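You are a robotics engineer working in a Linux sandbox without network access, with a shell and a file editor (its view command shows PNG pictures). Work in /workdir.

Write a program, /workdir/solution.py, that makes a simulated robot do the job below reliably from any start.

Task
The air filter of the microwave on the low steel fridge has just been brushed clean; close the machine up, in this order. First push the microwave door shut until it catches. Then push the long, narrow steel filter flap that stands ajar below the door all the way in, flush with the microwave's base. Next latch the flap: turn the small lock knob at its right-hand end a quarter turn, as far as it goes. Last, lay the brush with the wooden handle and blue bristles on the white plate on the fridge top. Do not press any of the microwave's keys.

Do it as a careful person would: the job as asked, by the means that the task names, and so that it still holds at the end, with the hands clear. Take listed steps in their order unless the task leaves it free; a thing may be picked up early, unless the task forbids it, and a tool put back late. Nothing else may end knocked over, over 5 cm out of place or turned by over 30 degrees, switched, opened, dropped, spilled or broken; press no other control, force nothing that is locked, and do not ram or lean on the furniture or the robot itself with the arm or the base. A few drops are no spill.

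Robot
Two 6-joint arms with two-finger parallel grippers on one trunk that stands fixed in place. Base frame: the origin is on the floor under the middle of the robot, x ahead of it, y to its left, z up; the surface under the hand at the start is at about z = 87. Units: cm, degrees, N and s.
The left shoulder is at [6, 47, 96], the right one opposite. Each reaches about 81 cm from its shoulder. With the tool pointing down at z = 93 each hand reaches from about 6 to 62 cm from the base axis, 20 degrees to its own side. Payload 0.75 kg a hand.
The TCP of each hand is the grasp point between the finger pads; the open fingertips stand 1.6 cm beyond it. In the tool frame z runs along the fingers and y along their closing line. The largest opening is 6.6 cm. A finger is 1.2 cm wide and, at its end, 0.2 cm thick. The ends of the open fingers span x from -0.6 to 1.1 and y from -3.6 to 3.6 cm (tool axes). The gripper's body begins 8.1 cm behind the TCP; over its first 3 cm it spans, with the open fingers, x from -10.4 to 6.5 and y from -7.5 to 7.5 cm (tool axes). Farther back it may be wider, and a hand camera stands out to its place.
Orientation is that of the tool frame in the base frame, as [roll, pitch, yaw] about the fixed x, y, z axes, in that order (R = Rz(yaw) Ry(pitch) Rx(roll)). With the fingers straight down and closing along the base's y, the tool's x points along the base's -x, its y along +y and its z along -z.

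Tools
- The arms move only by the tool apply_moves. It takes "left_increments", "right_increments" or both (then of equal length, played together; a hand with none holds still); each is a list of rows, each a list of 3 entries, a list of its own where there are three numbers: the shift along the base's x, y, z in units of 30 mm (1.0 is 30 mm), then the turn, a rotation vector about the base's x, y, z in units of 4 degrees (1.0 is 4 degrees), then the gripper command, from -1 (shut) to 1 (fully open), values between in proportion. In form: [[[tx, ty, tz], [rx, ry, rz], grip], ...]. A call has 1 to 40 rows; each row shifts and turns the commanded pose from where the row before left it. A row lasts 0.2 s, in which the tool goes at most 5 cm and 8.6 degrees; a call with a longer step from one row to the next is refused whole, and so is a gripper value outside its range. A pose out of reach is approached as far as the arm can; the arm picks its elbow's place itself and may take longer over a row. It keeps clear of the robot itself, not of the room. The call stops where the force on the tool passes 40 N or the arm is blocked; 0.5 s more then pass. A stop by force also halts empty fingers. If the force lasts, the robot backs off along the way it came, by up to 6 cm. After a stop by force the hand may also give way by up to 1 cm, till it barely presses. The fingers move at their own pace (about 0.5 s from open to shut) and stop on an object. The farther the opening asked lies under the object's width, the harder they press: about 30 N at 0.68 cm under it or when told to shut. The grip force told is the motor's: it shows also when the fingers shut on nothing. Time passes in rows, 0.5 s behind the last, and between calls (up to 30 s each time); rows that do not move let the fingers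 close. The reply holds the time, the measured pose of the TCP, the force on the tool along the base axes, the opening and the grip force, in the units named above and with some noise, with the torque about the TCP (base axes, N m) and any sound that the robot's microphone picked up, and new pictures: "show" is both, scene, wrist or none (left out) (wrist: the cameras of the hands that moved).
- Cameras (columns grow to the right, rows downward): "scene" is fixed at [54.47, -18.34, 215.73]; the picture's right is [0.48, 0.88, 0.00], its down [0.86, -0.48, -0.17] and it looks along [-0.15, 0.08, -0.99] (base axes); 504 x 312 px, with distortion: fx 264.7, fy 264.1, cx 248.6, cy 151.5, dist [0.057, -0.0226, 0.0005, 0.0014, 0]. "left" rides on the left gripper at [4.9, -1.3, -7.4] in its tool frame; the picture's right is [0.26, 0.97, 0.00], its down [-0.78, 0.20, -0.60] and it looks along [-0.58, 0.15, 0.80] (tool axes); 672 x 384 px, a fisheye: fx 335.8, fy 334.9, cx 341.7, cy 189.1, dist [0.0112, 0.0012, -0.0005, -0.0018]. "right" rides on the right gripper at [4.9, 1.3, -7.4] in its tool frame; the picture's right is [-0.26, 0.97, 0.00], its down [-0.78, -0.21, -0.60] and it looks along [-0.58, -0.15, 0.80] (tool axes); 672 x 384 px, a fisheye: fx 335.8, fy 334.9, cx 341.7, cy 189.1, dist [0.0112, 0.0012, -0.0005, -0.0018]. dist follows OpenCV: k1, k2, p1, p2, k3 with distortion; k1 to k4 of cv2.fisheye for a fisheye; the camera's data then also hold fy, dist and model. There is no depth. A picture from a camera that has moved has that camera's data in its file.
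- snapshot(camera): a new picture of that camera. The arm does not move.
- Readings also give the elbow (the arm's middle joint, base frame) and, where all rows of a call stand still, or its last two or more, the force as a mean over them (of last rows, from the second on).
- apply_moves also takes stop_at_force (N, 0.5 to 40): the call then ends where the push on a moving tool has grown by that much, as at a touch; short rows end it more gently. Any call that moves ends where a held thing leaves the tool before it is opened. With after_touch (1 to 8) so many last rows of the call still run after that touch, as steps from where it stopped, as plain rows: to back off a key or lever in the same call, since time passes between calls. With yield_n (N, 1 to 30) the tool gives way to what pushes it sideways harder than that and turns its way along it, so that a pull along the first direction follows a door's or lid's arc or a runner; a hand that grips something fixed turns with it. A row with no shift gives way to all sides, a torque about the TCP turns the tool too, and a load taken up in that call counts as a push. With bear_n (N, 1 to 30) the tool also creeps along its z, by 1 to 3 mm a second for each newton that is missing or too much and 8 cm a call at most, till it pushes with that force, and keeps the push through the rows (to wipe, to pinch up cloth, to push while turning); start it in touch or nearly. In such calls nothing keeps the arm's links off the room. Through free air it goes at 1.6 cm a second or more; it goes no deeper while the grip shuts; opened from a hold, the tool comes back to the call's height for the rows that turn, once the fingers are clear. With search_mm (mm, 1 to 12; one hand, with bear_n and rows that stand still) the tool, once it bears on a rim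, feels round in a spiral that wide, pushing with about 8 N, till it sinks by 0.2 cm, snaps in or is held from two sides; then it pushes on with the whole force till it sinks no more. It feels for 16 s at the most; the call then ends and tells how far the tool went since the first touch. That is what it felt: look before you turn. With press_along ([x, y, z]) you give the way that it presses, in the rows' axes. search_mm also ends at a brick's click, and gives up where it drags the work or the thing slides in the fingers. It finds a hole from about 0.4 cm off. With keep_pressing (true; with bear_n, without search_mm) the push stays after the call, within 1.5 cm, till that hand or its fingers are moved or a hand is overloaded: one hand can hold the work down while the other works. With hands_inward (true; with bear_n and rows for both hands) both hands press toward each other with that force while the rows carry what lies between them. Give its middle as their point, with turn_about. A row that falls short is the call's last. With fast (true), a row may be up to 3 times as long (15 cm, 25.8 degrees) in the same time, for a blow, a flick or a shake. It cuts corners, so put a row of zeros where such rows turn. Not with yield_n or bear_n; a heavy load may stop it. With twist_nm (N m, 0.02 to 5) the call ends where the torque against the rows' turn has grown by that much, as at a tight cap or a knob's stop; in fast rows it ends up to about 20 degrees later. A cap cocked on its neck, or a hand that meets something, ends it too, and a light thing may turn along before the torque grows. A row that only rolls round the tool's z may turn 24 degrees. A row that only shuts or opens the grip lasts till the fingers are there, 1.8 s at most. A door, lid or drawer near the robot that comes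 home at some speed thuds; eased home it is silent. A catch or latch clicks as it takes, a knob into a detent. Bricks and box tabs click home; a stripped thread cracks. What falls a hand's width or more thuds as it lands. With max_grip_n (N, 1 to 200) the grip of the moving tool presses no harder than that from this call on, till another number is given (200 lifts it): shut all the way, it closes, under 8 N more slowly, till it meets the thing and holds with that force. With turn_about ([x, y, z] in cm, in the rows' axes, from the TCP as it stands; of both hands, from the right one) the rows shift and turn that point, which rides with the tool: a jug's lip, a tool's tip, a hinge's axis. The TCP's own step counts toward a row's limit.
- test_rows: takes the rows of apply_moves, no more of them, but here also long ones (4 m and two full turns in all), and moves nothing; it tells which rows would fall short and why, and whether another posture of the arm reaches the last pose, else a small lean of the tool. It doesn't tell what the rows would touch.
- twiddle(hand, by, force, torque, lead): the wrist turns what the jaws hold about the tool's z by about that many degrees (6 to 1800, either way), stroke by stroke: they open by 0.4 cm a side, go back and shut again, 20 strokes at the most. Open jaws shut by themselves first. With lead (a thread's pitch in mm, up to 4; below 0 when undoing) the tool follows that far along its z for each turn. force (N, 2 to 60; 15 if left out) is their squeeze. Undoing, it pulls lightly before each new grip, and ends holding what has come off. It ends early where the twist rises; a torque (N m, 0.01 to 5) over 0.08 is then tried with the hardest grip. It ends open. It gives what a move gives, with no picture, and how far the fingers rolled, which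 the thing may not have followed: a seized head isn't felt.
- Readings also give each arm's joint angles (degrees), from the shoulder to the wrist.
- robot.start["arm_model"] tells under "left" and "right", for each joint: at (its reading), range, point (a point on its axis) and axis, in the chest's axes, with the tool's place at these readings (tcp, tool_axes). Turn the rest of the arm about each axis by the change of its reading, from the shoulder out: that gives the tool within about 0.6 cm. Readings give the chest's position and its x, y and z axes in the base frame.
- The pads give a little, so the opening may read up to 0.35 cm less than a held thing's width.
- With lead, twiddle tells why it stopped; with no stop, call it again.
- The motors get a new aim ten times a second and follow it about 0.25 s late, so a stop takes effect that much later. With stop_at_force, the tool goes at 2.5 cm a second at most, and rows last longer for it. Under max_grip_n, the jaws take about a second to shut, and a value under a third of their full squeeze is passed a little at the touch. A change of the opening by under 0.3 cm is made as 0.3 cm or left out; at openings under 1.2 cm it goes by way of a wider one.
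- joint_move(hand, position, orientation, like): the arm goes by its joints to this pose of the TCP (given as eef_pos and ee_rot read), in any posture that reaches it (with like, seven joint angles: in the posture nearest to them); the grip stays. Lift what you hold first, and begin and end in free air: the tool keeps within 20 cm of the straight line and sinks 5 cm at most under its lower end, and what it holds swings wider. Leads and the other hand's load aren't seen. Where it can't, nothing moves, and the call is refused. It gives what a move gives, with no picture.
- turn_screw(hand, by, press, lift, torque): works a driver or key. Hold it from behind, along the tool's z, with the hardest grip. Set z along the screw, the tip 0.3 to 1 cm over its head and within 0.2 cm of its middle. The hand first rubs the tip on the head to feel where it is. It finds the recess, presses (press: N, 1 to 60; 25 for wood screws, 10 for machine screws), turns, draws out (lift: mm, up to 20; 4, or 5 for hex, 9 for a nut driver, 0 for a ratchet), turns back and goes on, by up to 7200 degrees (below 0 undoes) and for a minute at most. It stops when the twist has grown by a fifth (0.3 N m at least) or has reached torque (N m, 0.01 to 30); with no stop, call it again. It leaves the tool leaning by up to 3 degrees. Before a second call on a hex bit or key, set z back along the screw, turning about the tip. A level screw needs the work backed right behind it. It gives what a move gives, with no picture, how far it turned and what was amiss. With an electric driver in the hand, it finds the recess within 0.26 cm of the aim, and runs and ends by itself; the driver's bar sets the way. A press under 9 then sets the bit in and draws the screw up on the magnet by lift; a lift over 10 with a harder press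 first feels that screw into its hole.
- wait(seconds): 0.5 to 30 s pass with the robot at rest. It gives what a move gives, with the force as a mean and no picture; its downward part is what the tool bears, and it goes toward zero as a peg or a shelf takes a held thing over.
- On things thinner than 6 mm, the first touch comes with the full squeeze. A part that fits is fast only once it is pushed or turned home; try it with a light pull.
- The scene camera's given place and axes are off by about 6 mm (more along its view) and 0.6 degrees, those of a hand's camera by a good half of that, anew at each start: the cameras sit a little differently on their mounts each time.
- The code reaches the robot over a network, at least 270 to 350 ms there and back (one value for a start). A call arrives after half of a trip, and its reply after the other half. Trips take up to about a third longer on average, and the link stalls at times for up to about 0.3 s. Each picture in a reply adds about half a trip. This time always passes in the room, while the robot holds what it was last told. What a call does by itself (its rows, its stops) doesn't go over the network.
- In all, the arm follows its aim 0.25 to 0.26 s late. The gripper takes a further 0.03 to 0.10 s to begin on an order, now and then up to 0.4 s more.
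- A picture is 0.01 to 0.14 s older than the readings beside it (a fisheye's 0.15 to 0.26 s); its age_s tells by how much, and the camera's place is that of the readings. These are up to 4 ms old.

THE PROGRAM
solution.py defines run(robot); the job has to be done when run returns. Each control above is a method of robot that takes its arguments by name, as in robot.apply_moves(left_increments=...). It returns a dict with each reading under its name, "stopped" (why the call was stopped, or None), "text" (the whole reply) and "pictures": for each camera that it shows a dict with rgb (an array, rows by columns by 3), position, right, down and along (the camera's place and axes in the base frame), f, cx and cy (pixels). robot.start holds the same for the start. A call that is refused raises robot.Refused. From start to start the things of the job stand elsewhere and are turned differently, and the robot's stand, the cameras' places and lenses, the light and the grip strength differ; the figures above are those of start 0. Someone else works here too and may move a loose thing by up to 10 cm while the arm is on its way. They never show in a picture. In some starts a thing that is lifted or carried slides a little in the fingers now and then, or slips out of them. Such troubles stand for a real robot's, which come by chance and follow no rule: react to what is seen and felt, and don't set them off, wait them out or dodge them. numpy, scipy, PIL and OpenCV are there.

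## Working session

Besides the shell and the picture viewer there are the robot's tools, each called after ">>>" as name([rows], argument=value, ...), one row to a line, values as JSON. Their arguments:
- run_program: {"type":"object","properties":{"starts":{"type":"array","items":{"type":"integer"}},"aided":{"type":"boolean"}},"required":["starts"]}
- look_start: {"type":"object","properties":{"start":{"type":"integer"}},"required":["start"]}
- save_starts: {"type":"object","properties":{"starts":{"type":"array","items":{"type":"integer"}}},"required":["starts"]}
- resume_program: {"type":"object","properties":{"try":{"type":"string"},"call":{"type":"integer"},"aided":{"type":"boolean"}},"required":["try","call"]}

Start 0 reads:
time_s: 0.0
left_eef_pos: [30.01, 47.0, 115.84]
left_ee_rot: [-179.9, -0.4, 179.9]
left_force: [0.6, -0.8, -0.8]
left_torque: [0.0, -0.08, 0.03]
left_grip_width: 6.6
left_finger_force: 0.1
left_joint angles: [-0.1, -19.3, 0.0, 90.8, 0.1, 109.0, -0.2]
left_elbow: [1.7, 47.01, 126.31]
right_eef_pos: [29.03, -20.31, 116.23]
right_ee_rot: [-179.6, -0.4, -180.0]
right_force: [0.3, -0.2, -0.5]
right_torque: [0.02, 0.0, 0.0]
right_grip_width: 6.6
right_finger_force: 0.2
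right_joint angles: [49.1, 2.7, 0.0, 66.8, 0.1, 111.1, 49.1]
right_elbow: [10.8, -41.38, 125.71]
chest position: [-0.01, 0.01, 96.0]
chest axes: [[1.0, -0.0002, 0.0], [0.0002, 1.0, 0.0], [0.0, 0.0, 1.0]]
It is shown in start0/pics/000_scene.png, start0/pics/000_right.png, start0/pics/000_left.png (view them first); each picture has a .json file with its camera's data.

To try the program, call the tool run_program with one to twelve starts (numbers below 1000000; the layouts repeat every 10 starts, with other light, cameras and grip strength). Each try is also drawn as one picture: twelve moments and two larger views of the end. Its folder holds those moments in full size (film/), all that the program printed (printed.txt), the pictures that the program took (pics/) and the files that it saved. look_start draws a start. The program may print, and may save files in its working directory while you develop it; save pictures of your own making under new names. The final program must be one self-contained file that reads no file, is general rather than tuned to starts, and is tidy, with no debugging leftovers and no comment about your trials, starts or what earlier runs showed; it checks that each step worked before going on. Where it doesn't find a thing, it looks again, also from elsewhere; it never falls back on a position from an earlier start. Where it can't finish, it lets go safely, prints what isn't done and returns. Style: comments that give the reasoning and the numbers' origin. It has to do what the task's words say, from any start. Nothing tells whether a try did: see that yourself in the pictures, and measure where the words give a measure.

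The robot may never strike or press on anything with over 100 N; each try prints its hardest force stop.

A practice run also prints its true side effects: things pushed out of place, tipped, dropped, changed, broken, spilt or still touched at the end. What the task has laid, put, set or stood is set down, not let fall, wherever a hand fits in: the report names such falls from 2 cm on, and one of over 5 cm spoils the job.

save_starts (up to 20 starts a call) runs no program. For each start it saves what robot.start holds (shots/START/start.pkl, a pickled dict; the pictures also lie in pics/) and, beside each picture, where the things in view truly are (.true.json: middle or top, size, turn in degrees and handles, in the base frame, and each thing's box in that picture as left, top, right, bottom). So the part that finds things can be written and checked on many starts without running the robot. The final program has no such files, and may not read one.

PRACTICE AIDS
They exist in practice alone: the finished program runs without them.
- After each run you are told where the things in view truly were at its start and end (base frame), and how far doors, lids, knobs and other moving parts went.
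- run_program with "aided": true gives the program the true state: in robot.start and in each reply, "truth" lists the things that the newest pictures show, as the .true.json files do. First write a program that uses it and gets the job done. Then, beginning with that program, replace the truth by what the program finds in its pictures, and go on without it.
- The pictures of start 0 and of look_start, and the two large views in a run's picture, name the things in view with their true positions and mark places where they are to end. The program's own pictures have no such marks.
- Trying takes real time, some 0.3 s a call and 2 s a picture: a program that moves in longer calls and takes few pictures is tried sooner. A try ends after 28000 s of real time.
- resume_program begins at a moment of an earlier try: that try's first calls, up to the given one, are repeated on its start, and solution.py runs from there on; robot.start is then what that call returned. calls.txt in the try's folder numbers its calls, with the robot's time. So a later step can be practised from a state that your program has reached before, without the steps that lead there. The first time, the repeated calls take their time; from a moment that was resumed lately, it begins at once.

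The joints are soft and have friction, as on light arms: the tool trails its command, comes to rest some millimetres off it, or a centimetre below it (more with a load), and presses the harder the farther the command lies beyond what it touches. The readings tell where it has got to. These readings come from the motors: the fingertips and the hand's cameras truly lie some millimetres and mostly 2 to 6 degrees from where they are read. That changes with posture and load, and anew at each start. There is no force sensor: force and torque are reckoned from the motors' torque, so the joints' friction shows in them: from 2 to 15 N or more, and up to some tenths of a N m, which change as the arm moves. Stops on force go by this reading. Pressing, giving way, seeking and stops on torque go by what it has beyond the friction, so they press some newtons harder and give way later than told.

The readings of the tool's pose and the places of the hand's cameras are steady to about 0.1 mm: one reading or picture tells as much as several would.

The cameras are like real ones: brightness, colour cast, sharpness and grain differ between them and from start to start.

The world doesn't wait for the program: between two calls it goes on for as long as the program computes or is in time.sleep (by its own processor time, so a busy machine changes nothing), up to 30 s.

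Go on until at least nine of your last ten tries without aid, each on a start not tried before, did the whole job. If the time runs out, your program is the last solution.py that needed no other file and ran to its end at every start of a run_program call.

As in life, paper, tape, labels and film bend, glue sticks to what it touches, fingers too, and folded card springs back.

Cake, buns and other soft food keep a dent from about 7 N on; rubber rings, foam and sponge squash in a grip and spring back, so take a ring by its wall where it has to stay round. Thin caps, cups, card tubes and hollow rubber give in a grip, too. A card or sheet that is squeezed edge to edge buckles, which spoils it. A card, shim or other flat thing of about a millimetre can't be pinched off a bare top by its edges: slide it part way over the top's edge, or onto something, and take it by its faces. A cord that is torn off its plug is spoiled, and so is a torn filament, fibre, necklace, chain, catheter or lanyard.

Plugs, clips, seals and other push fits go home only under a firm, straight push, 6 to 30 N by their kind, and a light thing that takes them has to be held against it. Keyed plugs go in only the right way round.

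```bash
cd /workdir; ls -laR . | head -50; cat start0/pics/*.json; nproc; free -g; python3 -c "import cv2, scipy, numpy; print(cv2.__version__, scipy.__version__, numpy.__version__)"; pip list 2>/dev/null
```

```text
.:
total 16
drwxr-xr-x  4 agent agent 4096 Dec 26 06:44 .
drwxr-xr-x 22 root  root  4096 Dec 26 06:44 ..
drwxr-xr-x  2 agent agent 4096 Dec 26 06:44 pics
drwxr-xr-x  3 agent agent 4096 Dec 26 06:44 start0

./pics:
total 8
drwxr-xr-x 2 agent agent 4096 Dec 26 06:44 .
drwxr-xr-x 4 agent agent 4096 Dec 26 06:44 ..

./start0:
total 12
drwxr-xr-x 3 agent agent 4096 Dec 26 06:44 .
drwxr-xr-x 4 agent agent 4096 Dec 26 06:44 ..
drwxr-xr-x 2 agent agent 4096 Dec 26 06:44 pics

./start0/pics:
total 872
drwxr-xr-x 2 agent agent   4096 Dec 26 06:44 .
drwxr-xr-x 3 agent agent   4096 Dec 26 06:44 ..
-rw-r--r-- 1 agent agent    270 Jan  1  1970 000_left.json
-rw-r--r-- 1 agent agent 282716 Jan  1  1970 000_left.png
-rw-r--r-- 1 agent agent    274 Jan  1  1970 000_right.json
-rw-r--r-- 1 agent agent 358061 Jan  1  1970 000_right.png
-rw-r--r-- 1 agent agent    272 Jan  1  1970 000_scene.json
-rw-r--r-- 1 agent agent 222869 Jan  1  1970 000_scene.png
{"position": [25.15, 45.8, 123.29], "right": [-0.254, 0.9672, -0.0002], "down": [0.7802, 0.205, 0.591], "along": [0.5716, 0.1499, -0.8067], "f": 335.8, "cx": 341.7, "cy": 189.1, "fy": 334.9, "dist": [0.0112, 0.0012, -0.0005, -0.0018], "model": "fisheye", "age_s": 0.197}{"position": [24.17, -18.99, 123.7], "right": [0.2549, 0.9669, -0.0088], "down": [0.7803, -0.2004, 0.5924], "along": [0.5711, -0.1579, -0.8055], "f": 335.8, "cx": 341.7, "cy": 189.1, "fy": 334.9, "dist": [0.0112, 0.0012, -0.0005, -0.0018], "model": "fisheye", "age_s": 0.16}{"position": [54.47, -18.34, 215.73], "right": [0.4828, 0.8757, 0.0], "down": [0.8633, -0.476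, -0.1676], "along": [-0.1467, 0.0809, -0.9859], "f": 264.7, "cx": 248.6, "cy": 151.5, "fy": 264.1, "dist": [0.057, -0.0226, 0.0005, 0.0014, 0], "model": "radial", "age_s": 0.045}2
               total        used        free      shared  buff/cache   available
Mem:               3           0           3           0           0           3
Swap:              0           0           0
4.12.0 1.16.1 2.3.5
```

View /workdir/start0/pics/000_scene.png

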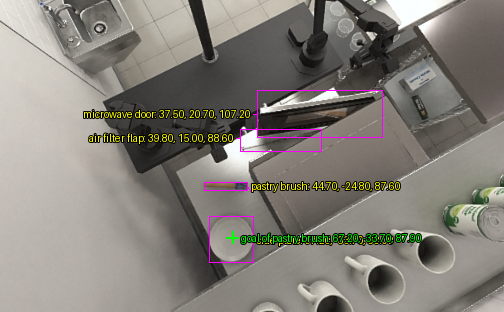

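View /workdir/start0/pics/000_right.png

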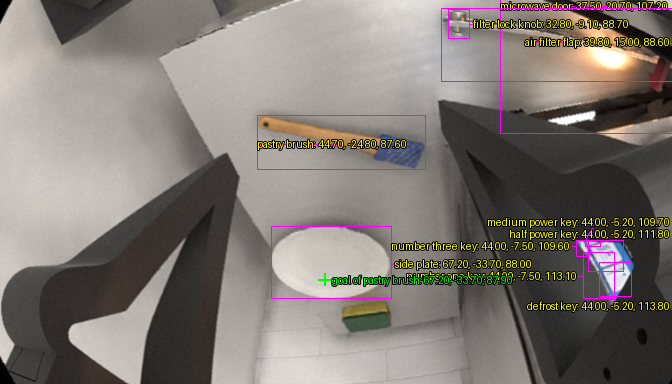

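View /workdir/start0/pics/000_left.png

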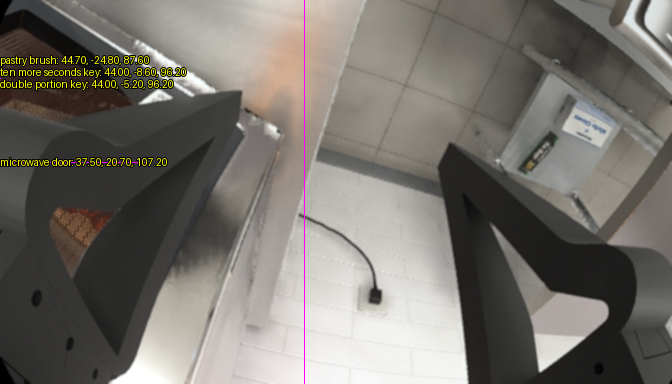

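>>> save_starts(starts=[0,1,2,3,4,5,6,7,8,9,10,11,12,13,14,15,16,17,18,19])

```text
shots/0: start.pkl, pics/000_scene.true.json, pics/000_right.true.json, pics/000_left.true.json
shots/1: start.pkl, pics/000_scene.true.json, pics/000_right.true.json, pics/000_left.true.json
shots/2: start.pkl, pics/000_scene.true.json, pics/000_right.true.json, pics/000_left.true.json
shots/3: start.pkl, pics/000_scene.true.json, pics/000_right.true.json, pics/000_left.true.json
shots/4: start.pkl, pics/000_scene.true.json, pics/000_right.true.json, pics/000_left.true.json
shots/5: start.pkl, pics/000_scene.true.json, pics/000_right.true.json, pics/000_left.true.json
shots/6: start.pkl, pics/000_scene.true.json, pics/000_right.true.json, pics/000_left.true.json
shots/7: start.pkl, pics/000_scene.true.json, pics/000_right.true.json, pics/000_left.true.json
shots/8: start.pkl, pics/000_scene.true.json, pics/000_right.true.json, pics/000_left.true.json
shots/9: start.pkl, pics/000_scene.true.json, pics/000_right.true.json, pics/000_left.true.json
shots/10: start.pkl, pics/000_scene.true.json, pics/000_right.true.json, pics/000_left.true.json
shots/11: start.pkl, pics/000_scene.true.json, pics/000_right.true.json, pics/000_left.true.json
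shots/12: start.pkl, pics/000_scene.true.json, pics/000_right.true.json, pics/000_left.true.json
shots/13: start.pkl, pics/000_scene.true.json, pics/000_right.true.json, pics/000_left.true.json
shots/14: start.pkl, pics/000_scene.true.json, pics/000_right.true.json, pics/000_left.true.json
shots/15: start.pkl, pics/000_scene.true.json, pics/000_right.true.json, pics/000_left.true.json
shots/16: start.pkl, pics/000_scene.true.json, pics/000_right.true.json, pics/000_left.true.json
shots/17: start.pkl, pics/000_scene.true.json, pics/000_right.true.json, pics/000_left.true.json
shots/18: start.pkl, pics/000_scene.true.json, pics/000_right.true.json, pics/000_left.true.json
shots/19: start.pkl, pics/000_scene.true.json, pics/000_right.true.json, pics/000_left.true.json
```

```bash
cd /workdir; ls shots/0 shots/0/pics; for c in scene right left; do echo $c; cat shots/0/pics/000_$c.true.json; echo; done; python3 -c "
import pickle,numpy as np
s=pickle.load(open('shots/0/start.pkl','rb'))
def show(d,i=0):
    for k,v in d.items():
        if isinstance(v,dict): print(' '*i,k); show(v,i+2)
        elif isinstance(v,np.ndarray) and v.size>20: print(' '*i,k,v.shape,v.dtype)
        else: print(' '*i,k,repr(v))
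show(s)
"
```

```text
shots/0:
pics
start.pkl

shots/0/pics:
000_left.json
000_left.png
000_left.true.json
000_right.json
000_right.png
000_right.true.json
000_scene.json
000_scene.png
000_scene.true.json
scene
{"time_s": 0.0, "things": [{"name": "microwave door", "centre": [37.5, 20.7, 107.2], "handles": [[25.8, 5.3, 105.5]], "moves": "turns", "axis": [0.0, 0.0, -1.0], "pivot": [45.1, 41.1, 87.0], "now": 20.0, "shut_open": [0.0, 105.0], "box": [257, 90, 382, 137]}, {"name": "air filter flap", "centre": [39.8, 15.0, 88.6], "handles": [[32.4, -9.0, 88.6]], "moves": "turns", "axis": [0.0, 0.0, -1.0], "pivot": [46.6, 40.3, 87.0], "now": 15.0, "shut_open": [0.0, 60.0], "box": [240, 129, 321, 151]}, {"name": "filter lock knob", "centre": [32.8, -9.1, 88.7], "handles": [[32.5, -9.0, 88.6]], "moves": "turns", "axis": [-0.97, 0.26, 0.0], "pivot": [33.1, -9.2, 88.6], "now": 90.0, "shut_open": [0.0, 90.0]}, {"name": "pastry brush", "centre": [44.7, -24.8, 87.6], "size": [20.6, 3.6, 1.1], "yaw": 60.0, "tilt": 0, "foot_top_z": [87.0, 88.1], "handles": [[42.7, -28.1, 87.5]], "box": [204, 182, 247, 190]}, {"name": "side plate", "centre": [67.2, -33.7, 88.0], "size": [20.0, 19.7, 2.0], "yaw": 167.0, "tilt": 0, "foot_top_z": [87.0, 89.0], "box": [209, 216, 253, 262]}, {"name": "number one key", "centre": [44.0, -7.5, 113.1], "handles": [[43.7, -7.5, 113.1]], "moves": "slides", "axis": [1.0, 0.0, 0.0], "now": -0.0, "shut_open": [0.0, 0.2]}, {"name": "number three key", "centre": [44.0, -7.5, 109.6], "handles": [[43.7, -7.5, 109.6]], "moves": "slides", "axis": [1.0, 0.0, 0.0], "now": -0.0, "shut_open": [0.0, 0.2]}, {"name": "defrost key", "centre": [44.0, -5.2, 113.8], "handles": [[43.7, -5.2, 113.8]], "moves": "slides", "axis": [1.0, 0.0, 0.0], "now": -0.0, "shut_open": [0.0, 0.2]}, {"name":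 "half power key", "centre": [44.0, -5.2, 111.8], "handles": [[43.7, -5.2, 111.8]], "moves": "slides", "axis": [1.0, 0.0, 0.0], "now": -0.0, "shut_open": [0.0, 0.2]}, {"name": "medium power key", "centre": [44.0, -5.2, 109.7], "handles": [[43.7, -5.2, 109.7]], "moves": "slides", "axis": [1.0, 0.0, 0.0], "now": -0.0, "shut_open": [0.0, 0.2]}, {"name": "ten more seconds key", "centre": [44.0, -8.6, 96.2], "handles": [[43.7, -8.6, 96.2]], "moves": "slides", "axis": [1.0, 0.0, 0.0], "now": -0.0, "shut_open": [0.0, 0.2]}, {"name": "double portion key", "centre": [44.0, -5.2, 96.2], "handles": [[43.7, -5.2, 96.2]], "moves": "slides", "axis": [1.0, 0.0, 0.0], "now": -0.0, "shut_open": [0.0, 0.2]}]}
right
{"time_s": 0.0, "things": [{"name": "microwave door", "centre": [37.5, 20.7, 107.2], "handles": [[25.8, 5.3, 105.5]], "moves": "turns", "axis": [0.0, 0.0, -1.0], "pivot": [45.1, 41.1, 87.0], "now": 20.0, "shut_open": [0.0, 105.0], "box": [500, -128, 724, 133]}, {"name": "air filter flap", "centre": [39.8, 15.0, 88.6], "handles": [[32.4, -9.0, 88.6]], "moves": "turns", "axis": [0.0, 0.0, -1.0], "pivot": [46.6, 40.3, 87.0], "now": 15.0, "shut_open": [0.0, 60.0], "box": [441, 8, 690, 81]}, {"name": "filter lock knob", "centre": [32.8, -9.1, 88.7], "handles": [[32.5, -9.0, 88.6]], "moves": "turns", "axis": [-0.97, 0.26, 0.0], "pivot": [33.1, -9.2, 88.6], "now": 90.0, "shut_open": [0.0, 90.0], "box": [448, 9, 469, 38]}, {"name": "pastry brush", "centre": [44.7, -24.8, 87.6], "size": [20.6, 3.6, 1.1], "yaw": 60.0, "tilt": 0, "foot_top_z": [87.0, 88.1], "handles": [[42.7, -28.1, 87.5]], "box": [257, 115, 425, 169]}, {"name": "side plate", "centre": [67.2, -33.7, 88.0], "size": [20.0, 19.7, 2.0], "yaw": 167.0, "tilt": 0, "foot_top_z": [87.0, 89.0], "box": [271, 226, 391, 298]}, {"name":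 "number one key", "centre": [44.0, -7.5, 113.1], "handles": [[43.7, -7.5, 113.1]], "moves": "slides", "axis": [1.0, 0.0, 0.0], "now": -0.0, "shut_open": [0.0, 0.2], "box": [583, 252, 614, 298]}, {"name": "number three key", "centre": [44.0, -7.5, 109.6], "handles": [[43.7, -7.5, 109.6]], "moves": "slides", "axis": [1.0, 0.0, 0.0], "now": -0.0, "shut_open": [0.0, 0.2], "box": [576, 240, 588, 256]}, {"name": "defrost key", "centre": [44.0, -5.2, 113.8], "handles": [[43.7, -5.2, 113.8]], "moves": "slides", "axis": [1.0, 0.0, 0.0], "now": -0.0, "shut_open": [0.0, 0.2], "box": [599, 262, 631, 296]}, {"name": "half power key", "centre": [44.0, -5.2, 111.8], "handles": [[43.7, -5.2, 111.8]], "moves": "slides", "axis": [1.0, 0.0, 0.0], "now": -0.0, "shut_open": [0.0, 0.2], "box": [588, 240, 623, 271]}, {"name": "medium power key", "centre": [44.0, -5.2, 109.7], "handles": [[43.7, -5.2, 109.7]], "moves": "slides", "axis": [1.0, 0.0, 0.0], "now": -0.0, "shut_open": [0.0, 0.2], "box": [585, 240, 600, 246]}, {"name": "ten more seconds key", "centre": [44.0, -8.6, 96.2], "handles": [[43.7, -8.6, 96.2]], "moves": "slides", "axis": [1.0, 0.0, 0.0], "now": -0.0, "shut_open": [0.0, 0.2]}, {"name": "double portion key", "centre": [44.0, -5.2, 96.2], "handles": [[43.7, -5.2, 96.2]], "moves": "slides", "axis": [1.0, 0.0, 0.0], "now": -0.0, "shut_open": [0.0, 0.2]}]}
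left
{"time_s": 0.0, "things": [{"name": "microwave door", "centre": [37.5, 20.7, 107.2], "handles": [[25.8, 5.3, 105.5]], "moves": "turns", "axis": [0.0, 0.0, -1.0], "pivot": [45.1, 41.1, 87.0], "now": 20.0, "shut_open": [0.0, 105.0], "box": [-13, -146, 304, 472]}, {"name": "air filter flap", "centre": [39.8, 15.0, 88.6], "handles": [[32.4, -9.0, 88.6]], "moves": "turns", "axis": [0.0, 0.0, -1.0], "pivot": [46.6, 40.3, 87.0], "now": 15.0, "shut_open": [0.0, 60.0]}, {"name": "filter lock knob", "centre": [32.8, -9.1, 88.7], "handles": [[32.5, -9.0, 88.6]], "moves": "turns", "axis": [-0.97, 0.26, 0.0], "pivot": [33.1, -9.2, 88.6], "now": 90.0, "shut_open": [0.0, 90.0]}, {"name": "pastry brush", "centre": [44.7, -24.8, 87.6], "size": [20.6, 3.6, 1.1], "yaw": 60.0, "tilt": 0, "foot_top_z": [87.0, 88.1], "handles": [[42.7, -28.1, 87.5]], "box": [-30, 52, -19, 67]}, {"name": "side plate", "centre": [67.2, -33.7, 88.0], "size": [20.0, 19.7, 2.0], "yaw": 167.0, "tilt": 0, "foot_top_z": [87.0, 89.0]}, {"name": "number one key", "centre": [44.0, -7.5, 113.1], "handles": [[43.7, -7.5, 113.1]], "moves": "slides", "axis": [1.0, 0.0, 0.0], "now": -0.0, "shut_open": [0.0, 0.2]}, {"name": "number three key", "centre": [44.0, -7.5, 109.6], "handles": [[43.7, -7.5, 109.6]], "moves": "slides", "axis": [1.0, 0.0, 0.0], "now": -0.0, "shut_open": [0.0, 0.2]}, {"name": "defrost key", "centre": [44.0, -5.2, 113.8], "handles": [[43.7, -5.2, 113.8]], "moves": "slides", "axis": [1.0, 0.0, 0.0], "now": -0.0, "shut_open": [0.0, 0.2]}, {"name": "half power key", "centre": [44.0, -5.2, 111.8], "handles": [[43.7, -5.2, 111.8]], "moves": "slides", "axis": [1.0, 0.0, 0.0], "now": -0.0, "shut_open": [0.0, 0.2]}, {"name": "medium power key", "centre": [44.0, -5.2, 109.7], "handles": [[43.7, -5.2, 109.7]],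 "moves": "slides", "axis": [1.0, 0.0, 0.0], "now": -0.0, "shut_open": [0.0, 0.2]}, {"name": "ten more seconds key", "centre": [44.0, -8.6, 96.2], "handles": [[43.7, -8.6, 96.2]], "moves": "slides", "axis": [1.0, 0.0, 0.0], "now": -0.0, "shut_open": [0.0, 0.2], "box": [-33, 68, -22, 79]}, {"name": "double portion key", "centre": [44.0, -5.2, 96.2], "handles": [[43.7, -5.2, 96.2]], "moves": "slides", "axis": [1.0, 0.0, 0.0], "now": -0.0, "shut_open": [0.0, 0.2], "box": [-32, 71, -15, 84]}]}
 stopped None
 text 'time_s: 0.0\nleft_eef_pos: [30.01, 47.0, 115.84]\nleft_ee_rot: [-179.9, -0.4, 179.9]\nleft_force: [0.6, -0.8, -0.8]\nleft_torque: [0.0, -0.08, 0.03]\nleft_grip_width: 6.6\nleft_finger_force: 0.1\nleft_joint angles: [-0.1, -19.3, 0.0, 90.8, 0.1, 109.0, -0.2]\nleft_elbow: [1.7, 47.01, 126.31]\nright_eef_pos: [29.03, -20.31, 116.23]\nright_ee_rot: [-179.6, -0.4, -180.0]\nright_force: [0.3, -0.2, -0.5]\nright_torque: [0.02, 0.0, 0.0]\nright_grip_width: 6.6\nright_finger_force: 0.2\nright_joint angles: [49.1, 2.7, 0.0, 66.8, 0.1, 111.1, 49.1]\nright_elbow: [10.8, -41.38, 125.71]\nchest position: [-0.01, 0.01, 96.0]\nchest axes: [[1.0, -0.0002, 0.0], [0.0002, 1.0, 0.0], [0.0, 0.0, 1.0]]'
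 time_s 0.0
 left_eef_pos [30.01, 47.0, 115.84]
 left_ee_rot [-179.9, -0.4, 179.9]
 left_force [0.6, -0.8, -0.8]
 left_torque [0.0, -0.08, 0.03]
 left_grip_width 6.6
 left_finger_force 0.1
 left_joint angles [-0.1, -19.3, 0.0, 90.8, 0.1, 109.0, -0.2]
 left_elbow [1.7, 47.01, 126.31]
 right_eef_pos [29.03, -20.31, 116.23]
 right_ee_rot [-179.6, -0.4, -180.0]
 right_force [0.3, -0.2, -0.5]
 right_torque [0.02, 0.0, 0.0]
 right_grip_width 6.6
 right_finger_force 0.2
 right_joint angles [49.1, 2.7, 0.0, 66.8, 0.1, 111.1, 49.1]
 right_elbow [10.8, -41.38, 125.71]
 chest position [-0.01, 0.01, 96.0]
 chest axes [[1.0, -0.0002, 0.0], [0.0002, 1.0, 0.0], [0.0, 0.0, 1.0]]
 pictures
   scene
     position array([ 54.47, -18.34, 215.73])
     right array([0.4828, 0.8757, 0.    ])
     down array([ 0.8633, -0.476 , -0.1676])
     along array([-0.1467,  0.0809, -0.9859])
     f 264.7
     cx 248.6
     cy 151.5
     fy 264.1
     dist array([ 0.057 , -0.0226,  0.0005,  0.0014,  0.    ])
     model 'radial'
     age_s 0.045
     rgb (312, 504, 3) uint8
   right
     position array([ 24.17, -18.99, 123.7 ])
     right array([ 0.2549,  0.9669, -0.0088])
     down array([ 0.7803, -0.2004,  0.5924])
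     along array([ 0.5711, -0.1579, -0.8055])
     f 335.8
     cx 341.7
     cy 189.1
     fy 334.9
     dist array([ 0.0112,  0.0012, -0.0005, -0.0018])
     model 'fisheye'
     age_s 0.16
     rgb (384, 672, 3) uint8
   left
     position array([ 25.15,  45.8 , 123.29])
     right array([-2.540e-01,  9.672e-01, -2.000e-04])
     down array([0.7802, 0.205 , 0.591 ])
     along array([ 0.5716,  0.1499, -0.8067])
     f 335.8
     cx 341.7
     cy 189.1
     fy 334.9
     dist array([ 0.0112,  0.0012, -0.0005, -0.0018])
     model 'fisheye'
     age_s 0.197
     rgb (384, 672, 3) uint8
 arm_model
   left
     at [-0.1, -19.31, 0.0, 90.79, 0.09, 108.97, -0.25]
     range [[-175.0, 175.0], [-104.0, 70.0], [0.0, 0.0], [2.0, 178.0], [-175.0, 175.0], [-105.0, 126.0], [-175.0, 175.0]]
     point [[6.0, 47.0, -4.81], [6.0, 47.0, 0.0], [6.0, 47.0, 0.0], [1.7, 46.99, 30.28], [20.67, 47.03, 36.63], [30.15, 47.04, 39.81], [30.07, 47.03, 29.34]]
     axis [[0.0, 0.0, -1.0], [-0.0017, 1.0, 0.0], [0.0, 0.0, 0.0], [-0.0017, 1.0, 0.0], [-0.9482, -0.0016, -0.3176], [-0.0012, 1.0, -0.0015], [0.0079, 0.0015, 1.0]]
     slides [False, False, False, False, False, False, False]
     tcp [30.0, 47.01, 19.84]
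     tool_axes [[-1.0, 0.0023, 0.0071], [0.0023, 1.0, -0.0015], [-0.0071, -0.0015, -1.0]]
   right
     at [49.15, 2.71, 0.0, 66.78, 0.12, 111.11, 49.1]
     range [[-175.0, 175.0], [-104.0, 70.0], [0.0, 0.0], [2.0, 178.0], [-175.0, 175.0], [-105.0, 126.0], [-175.0, 175.0]]
     point [[6.0, -47.0, -4.8], [6.0, -47.0, 0.0], [6.0, -47.0, 0.0], [10.82, -41.43, 29.68], [23.07, -27.26, 36.69], [29.2, -20.17, 40.2], [29.11, -20.24, 29.72]]
     axis [[0.0, 0.0, 1.0], [-0.7564, 0.6541, 0.0], [0.0, 0.0, 0.0], [-0.7564, 0.6541, 0.0], [0.6126, 0.7085, 0.3504], [-0.7569, 0.6535, 0.0019], [-0.0083, -0.0066, -0.9999]]
     slides [False, False, False, False, False, False, False]
     tcp [29.04, -20.3, 20.22]
     tool_axes [[-1.0, -0.0008, 0.0075], [-0.0009, 1.0, -0.0066], [-0.0075, -0.0066, -1.0]]
```

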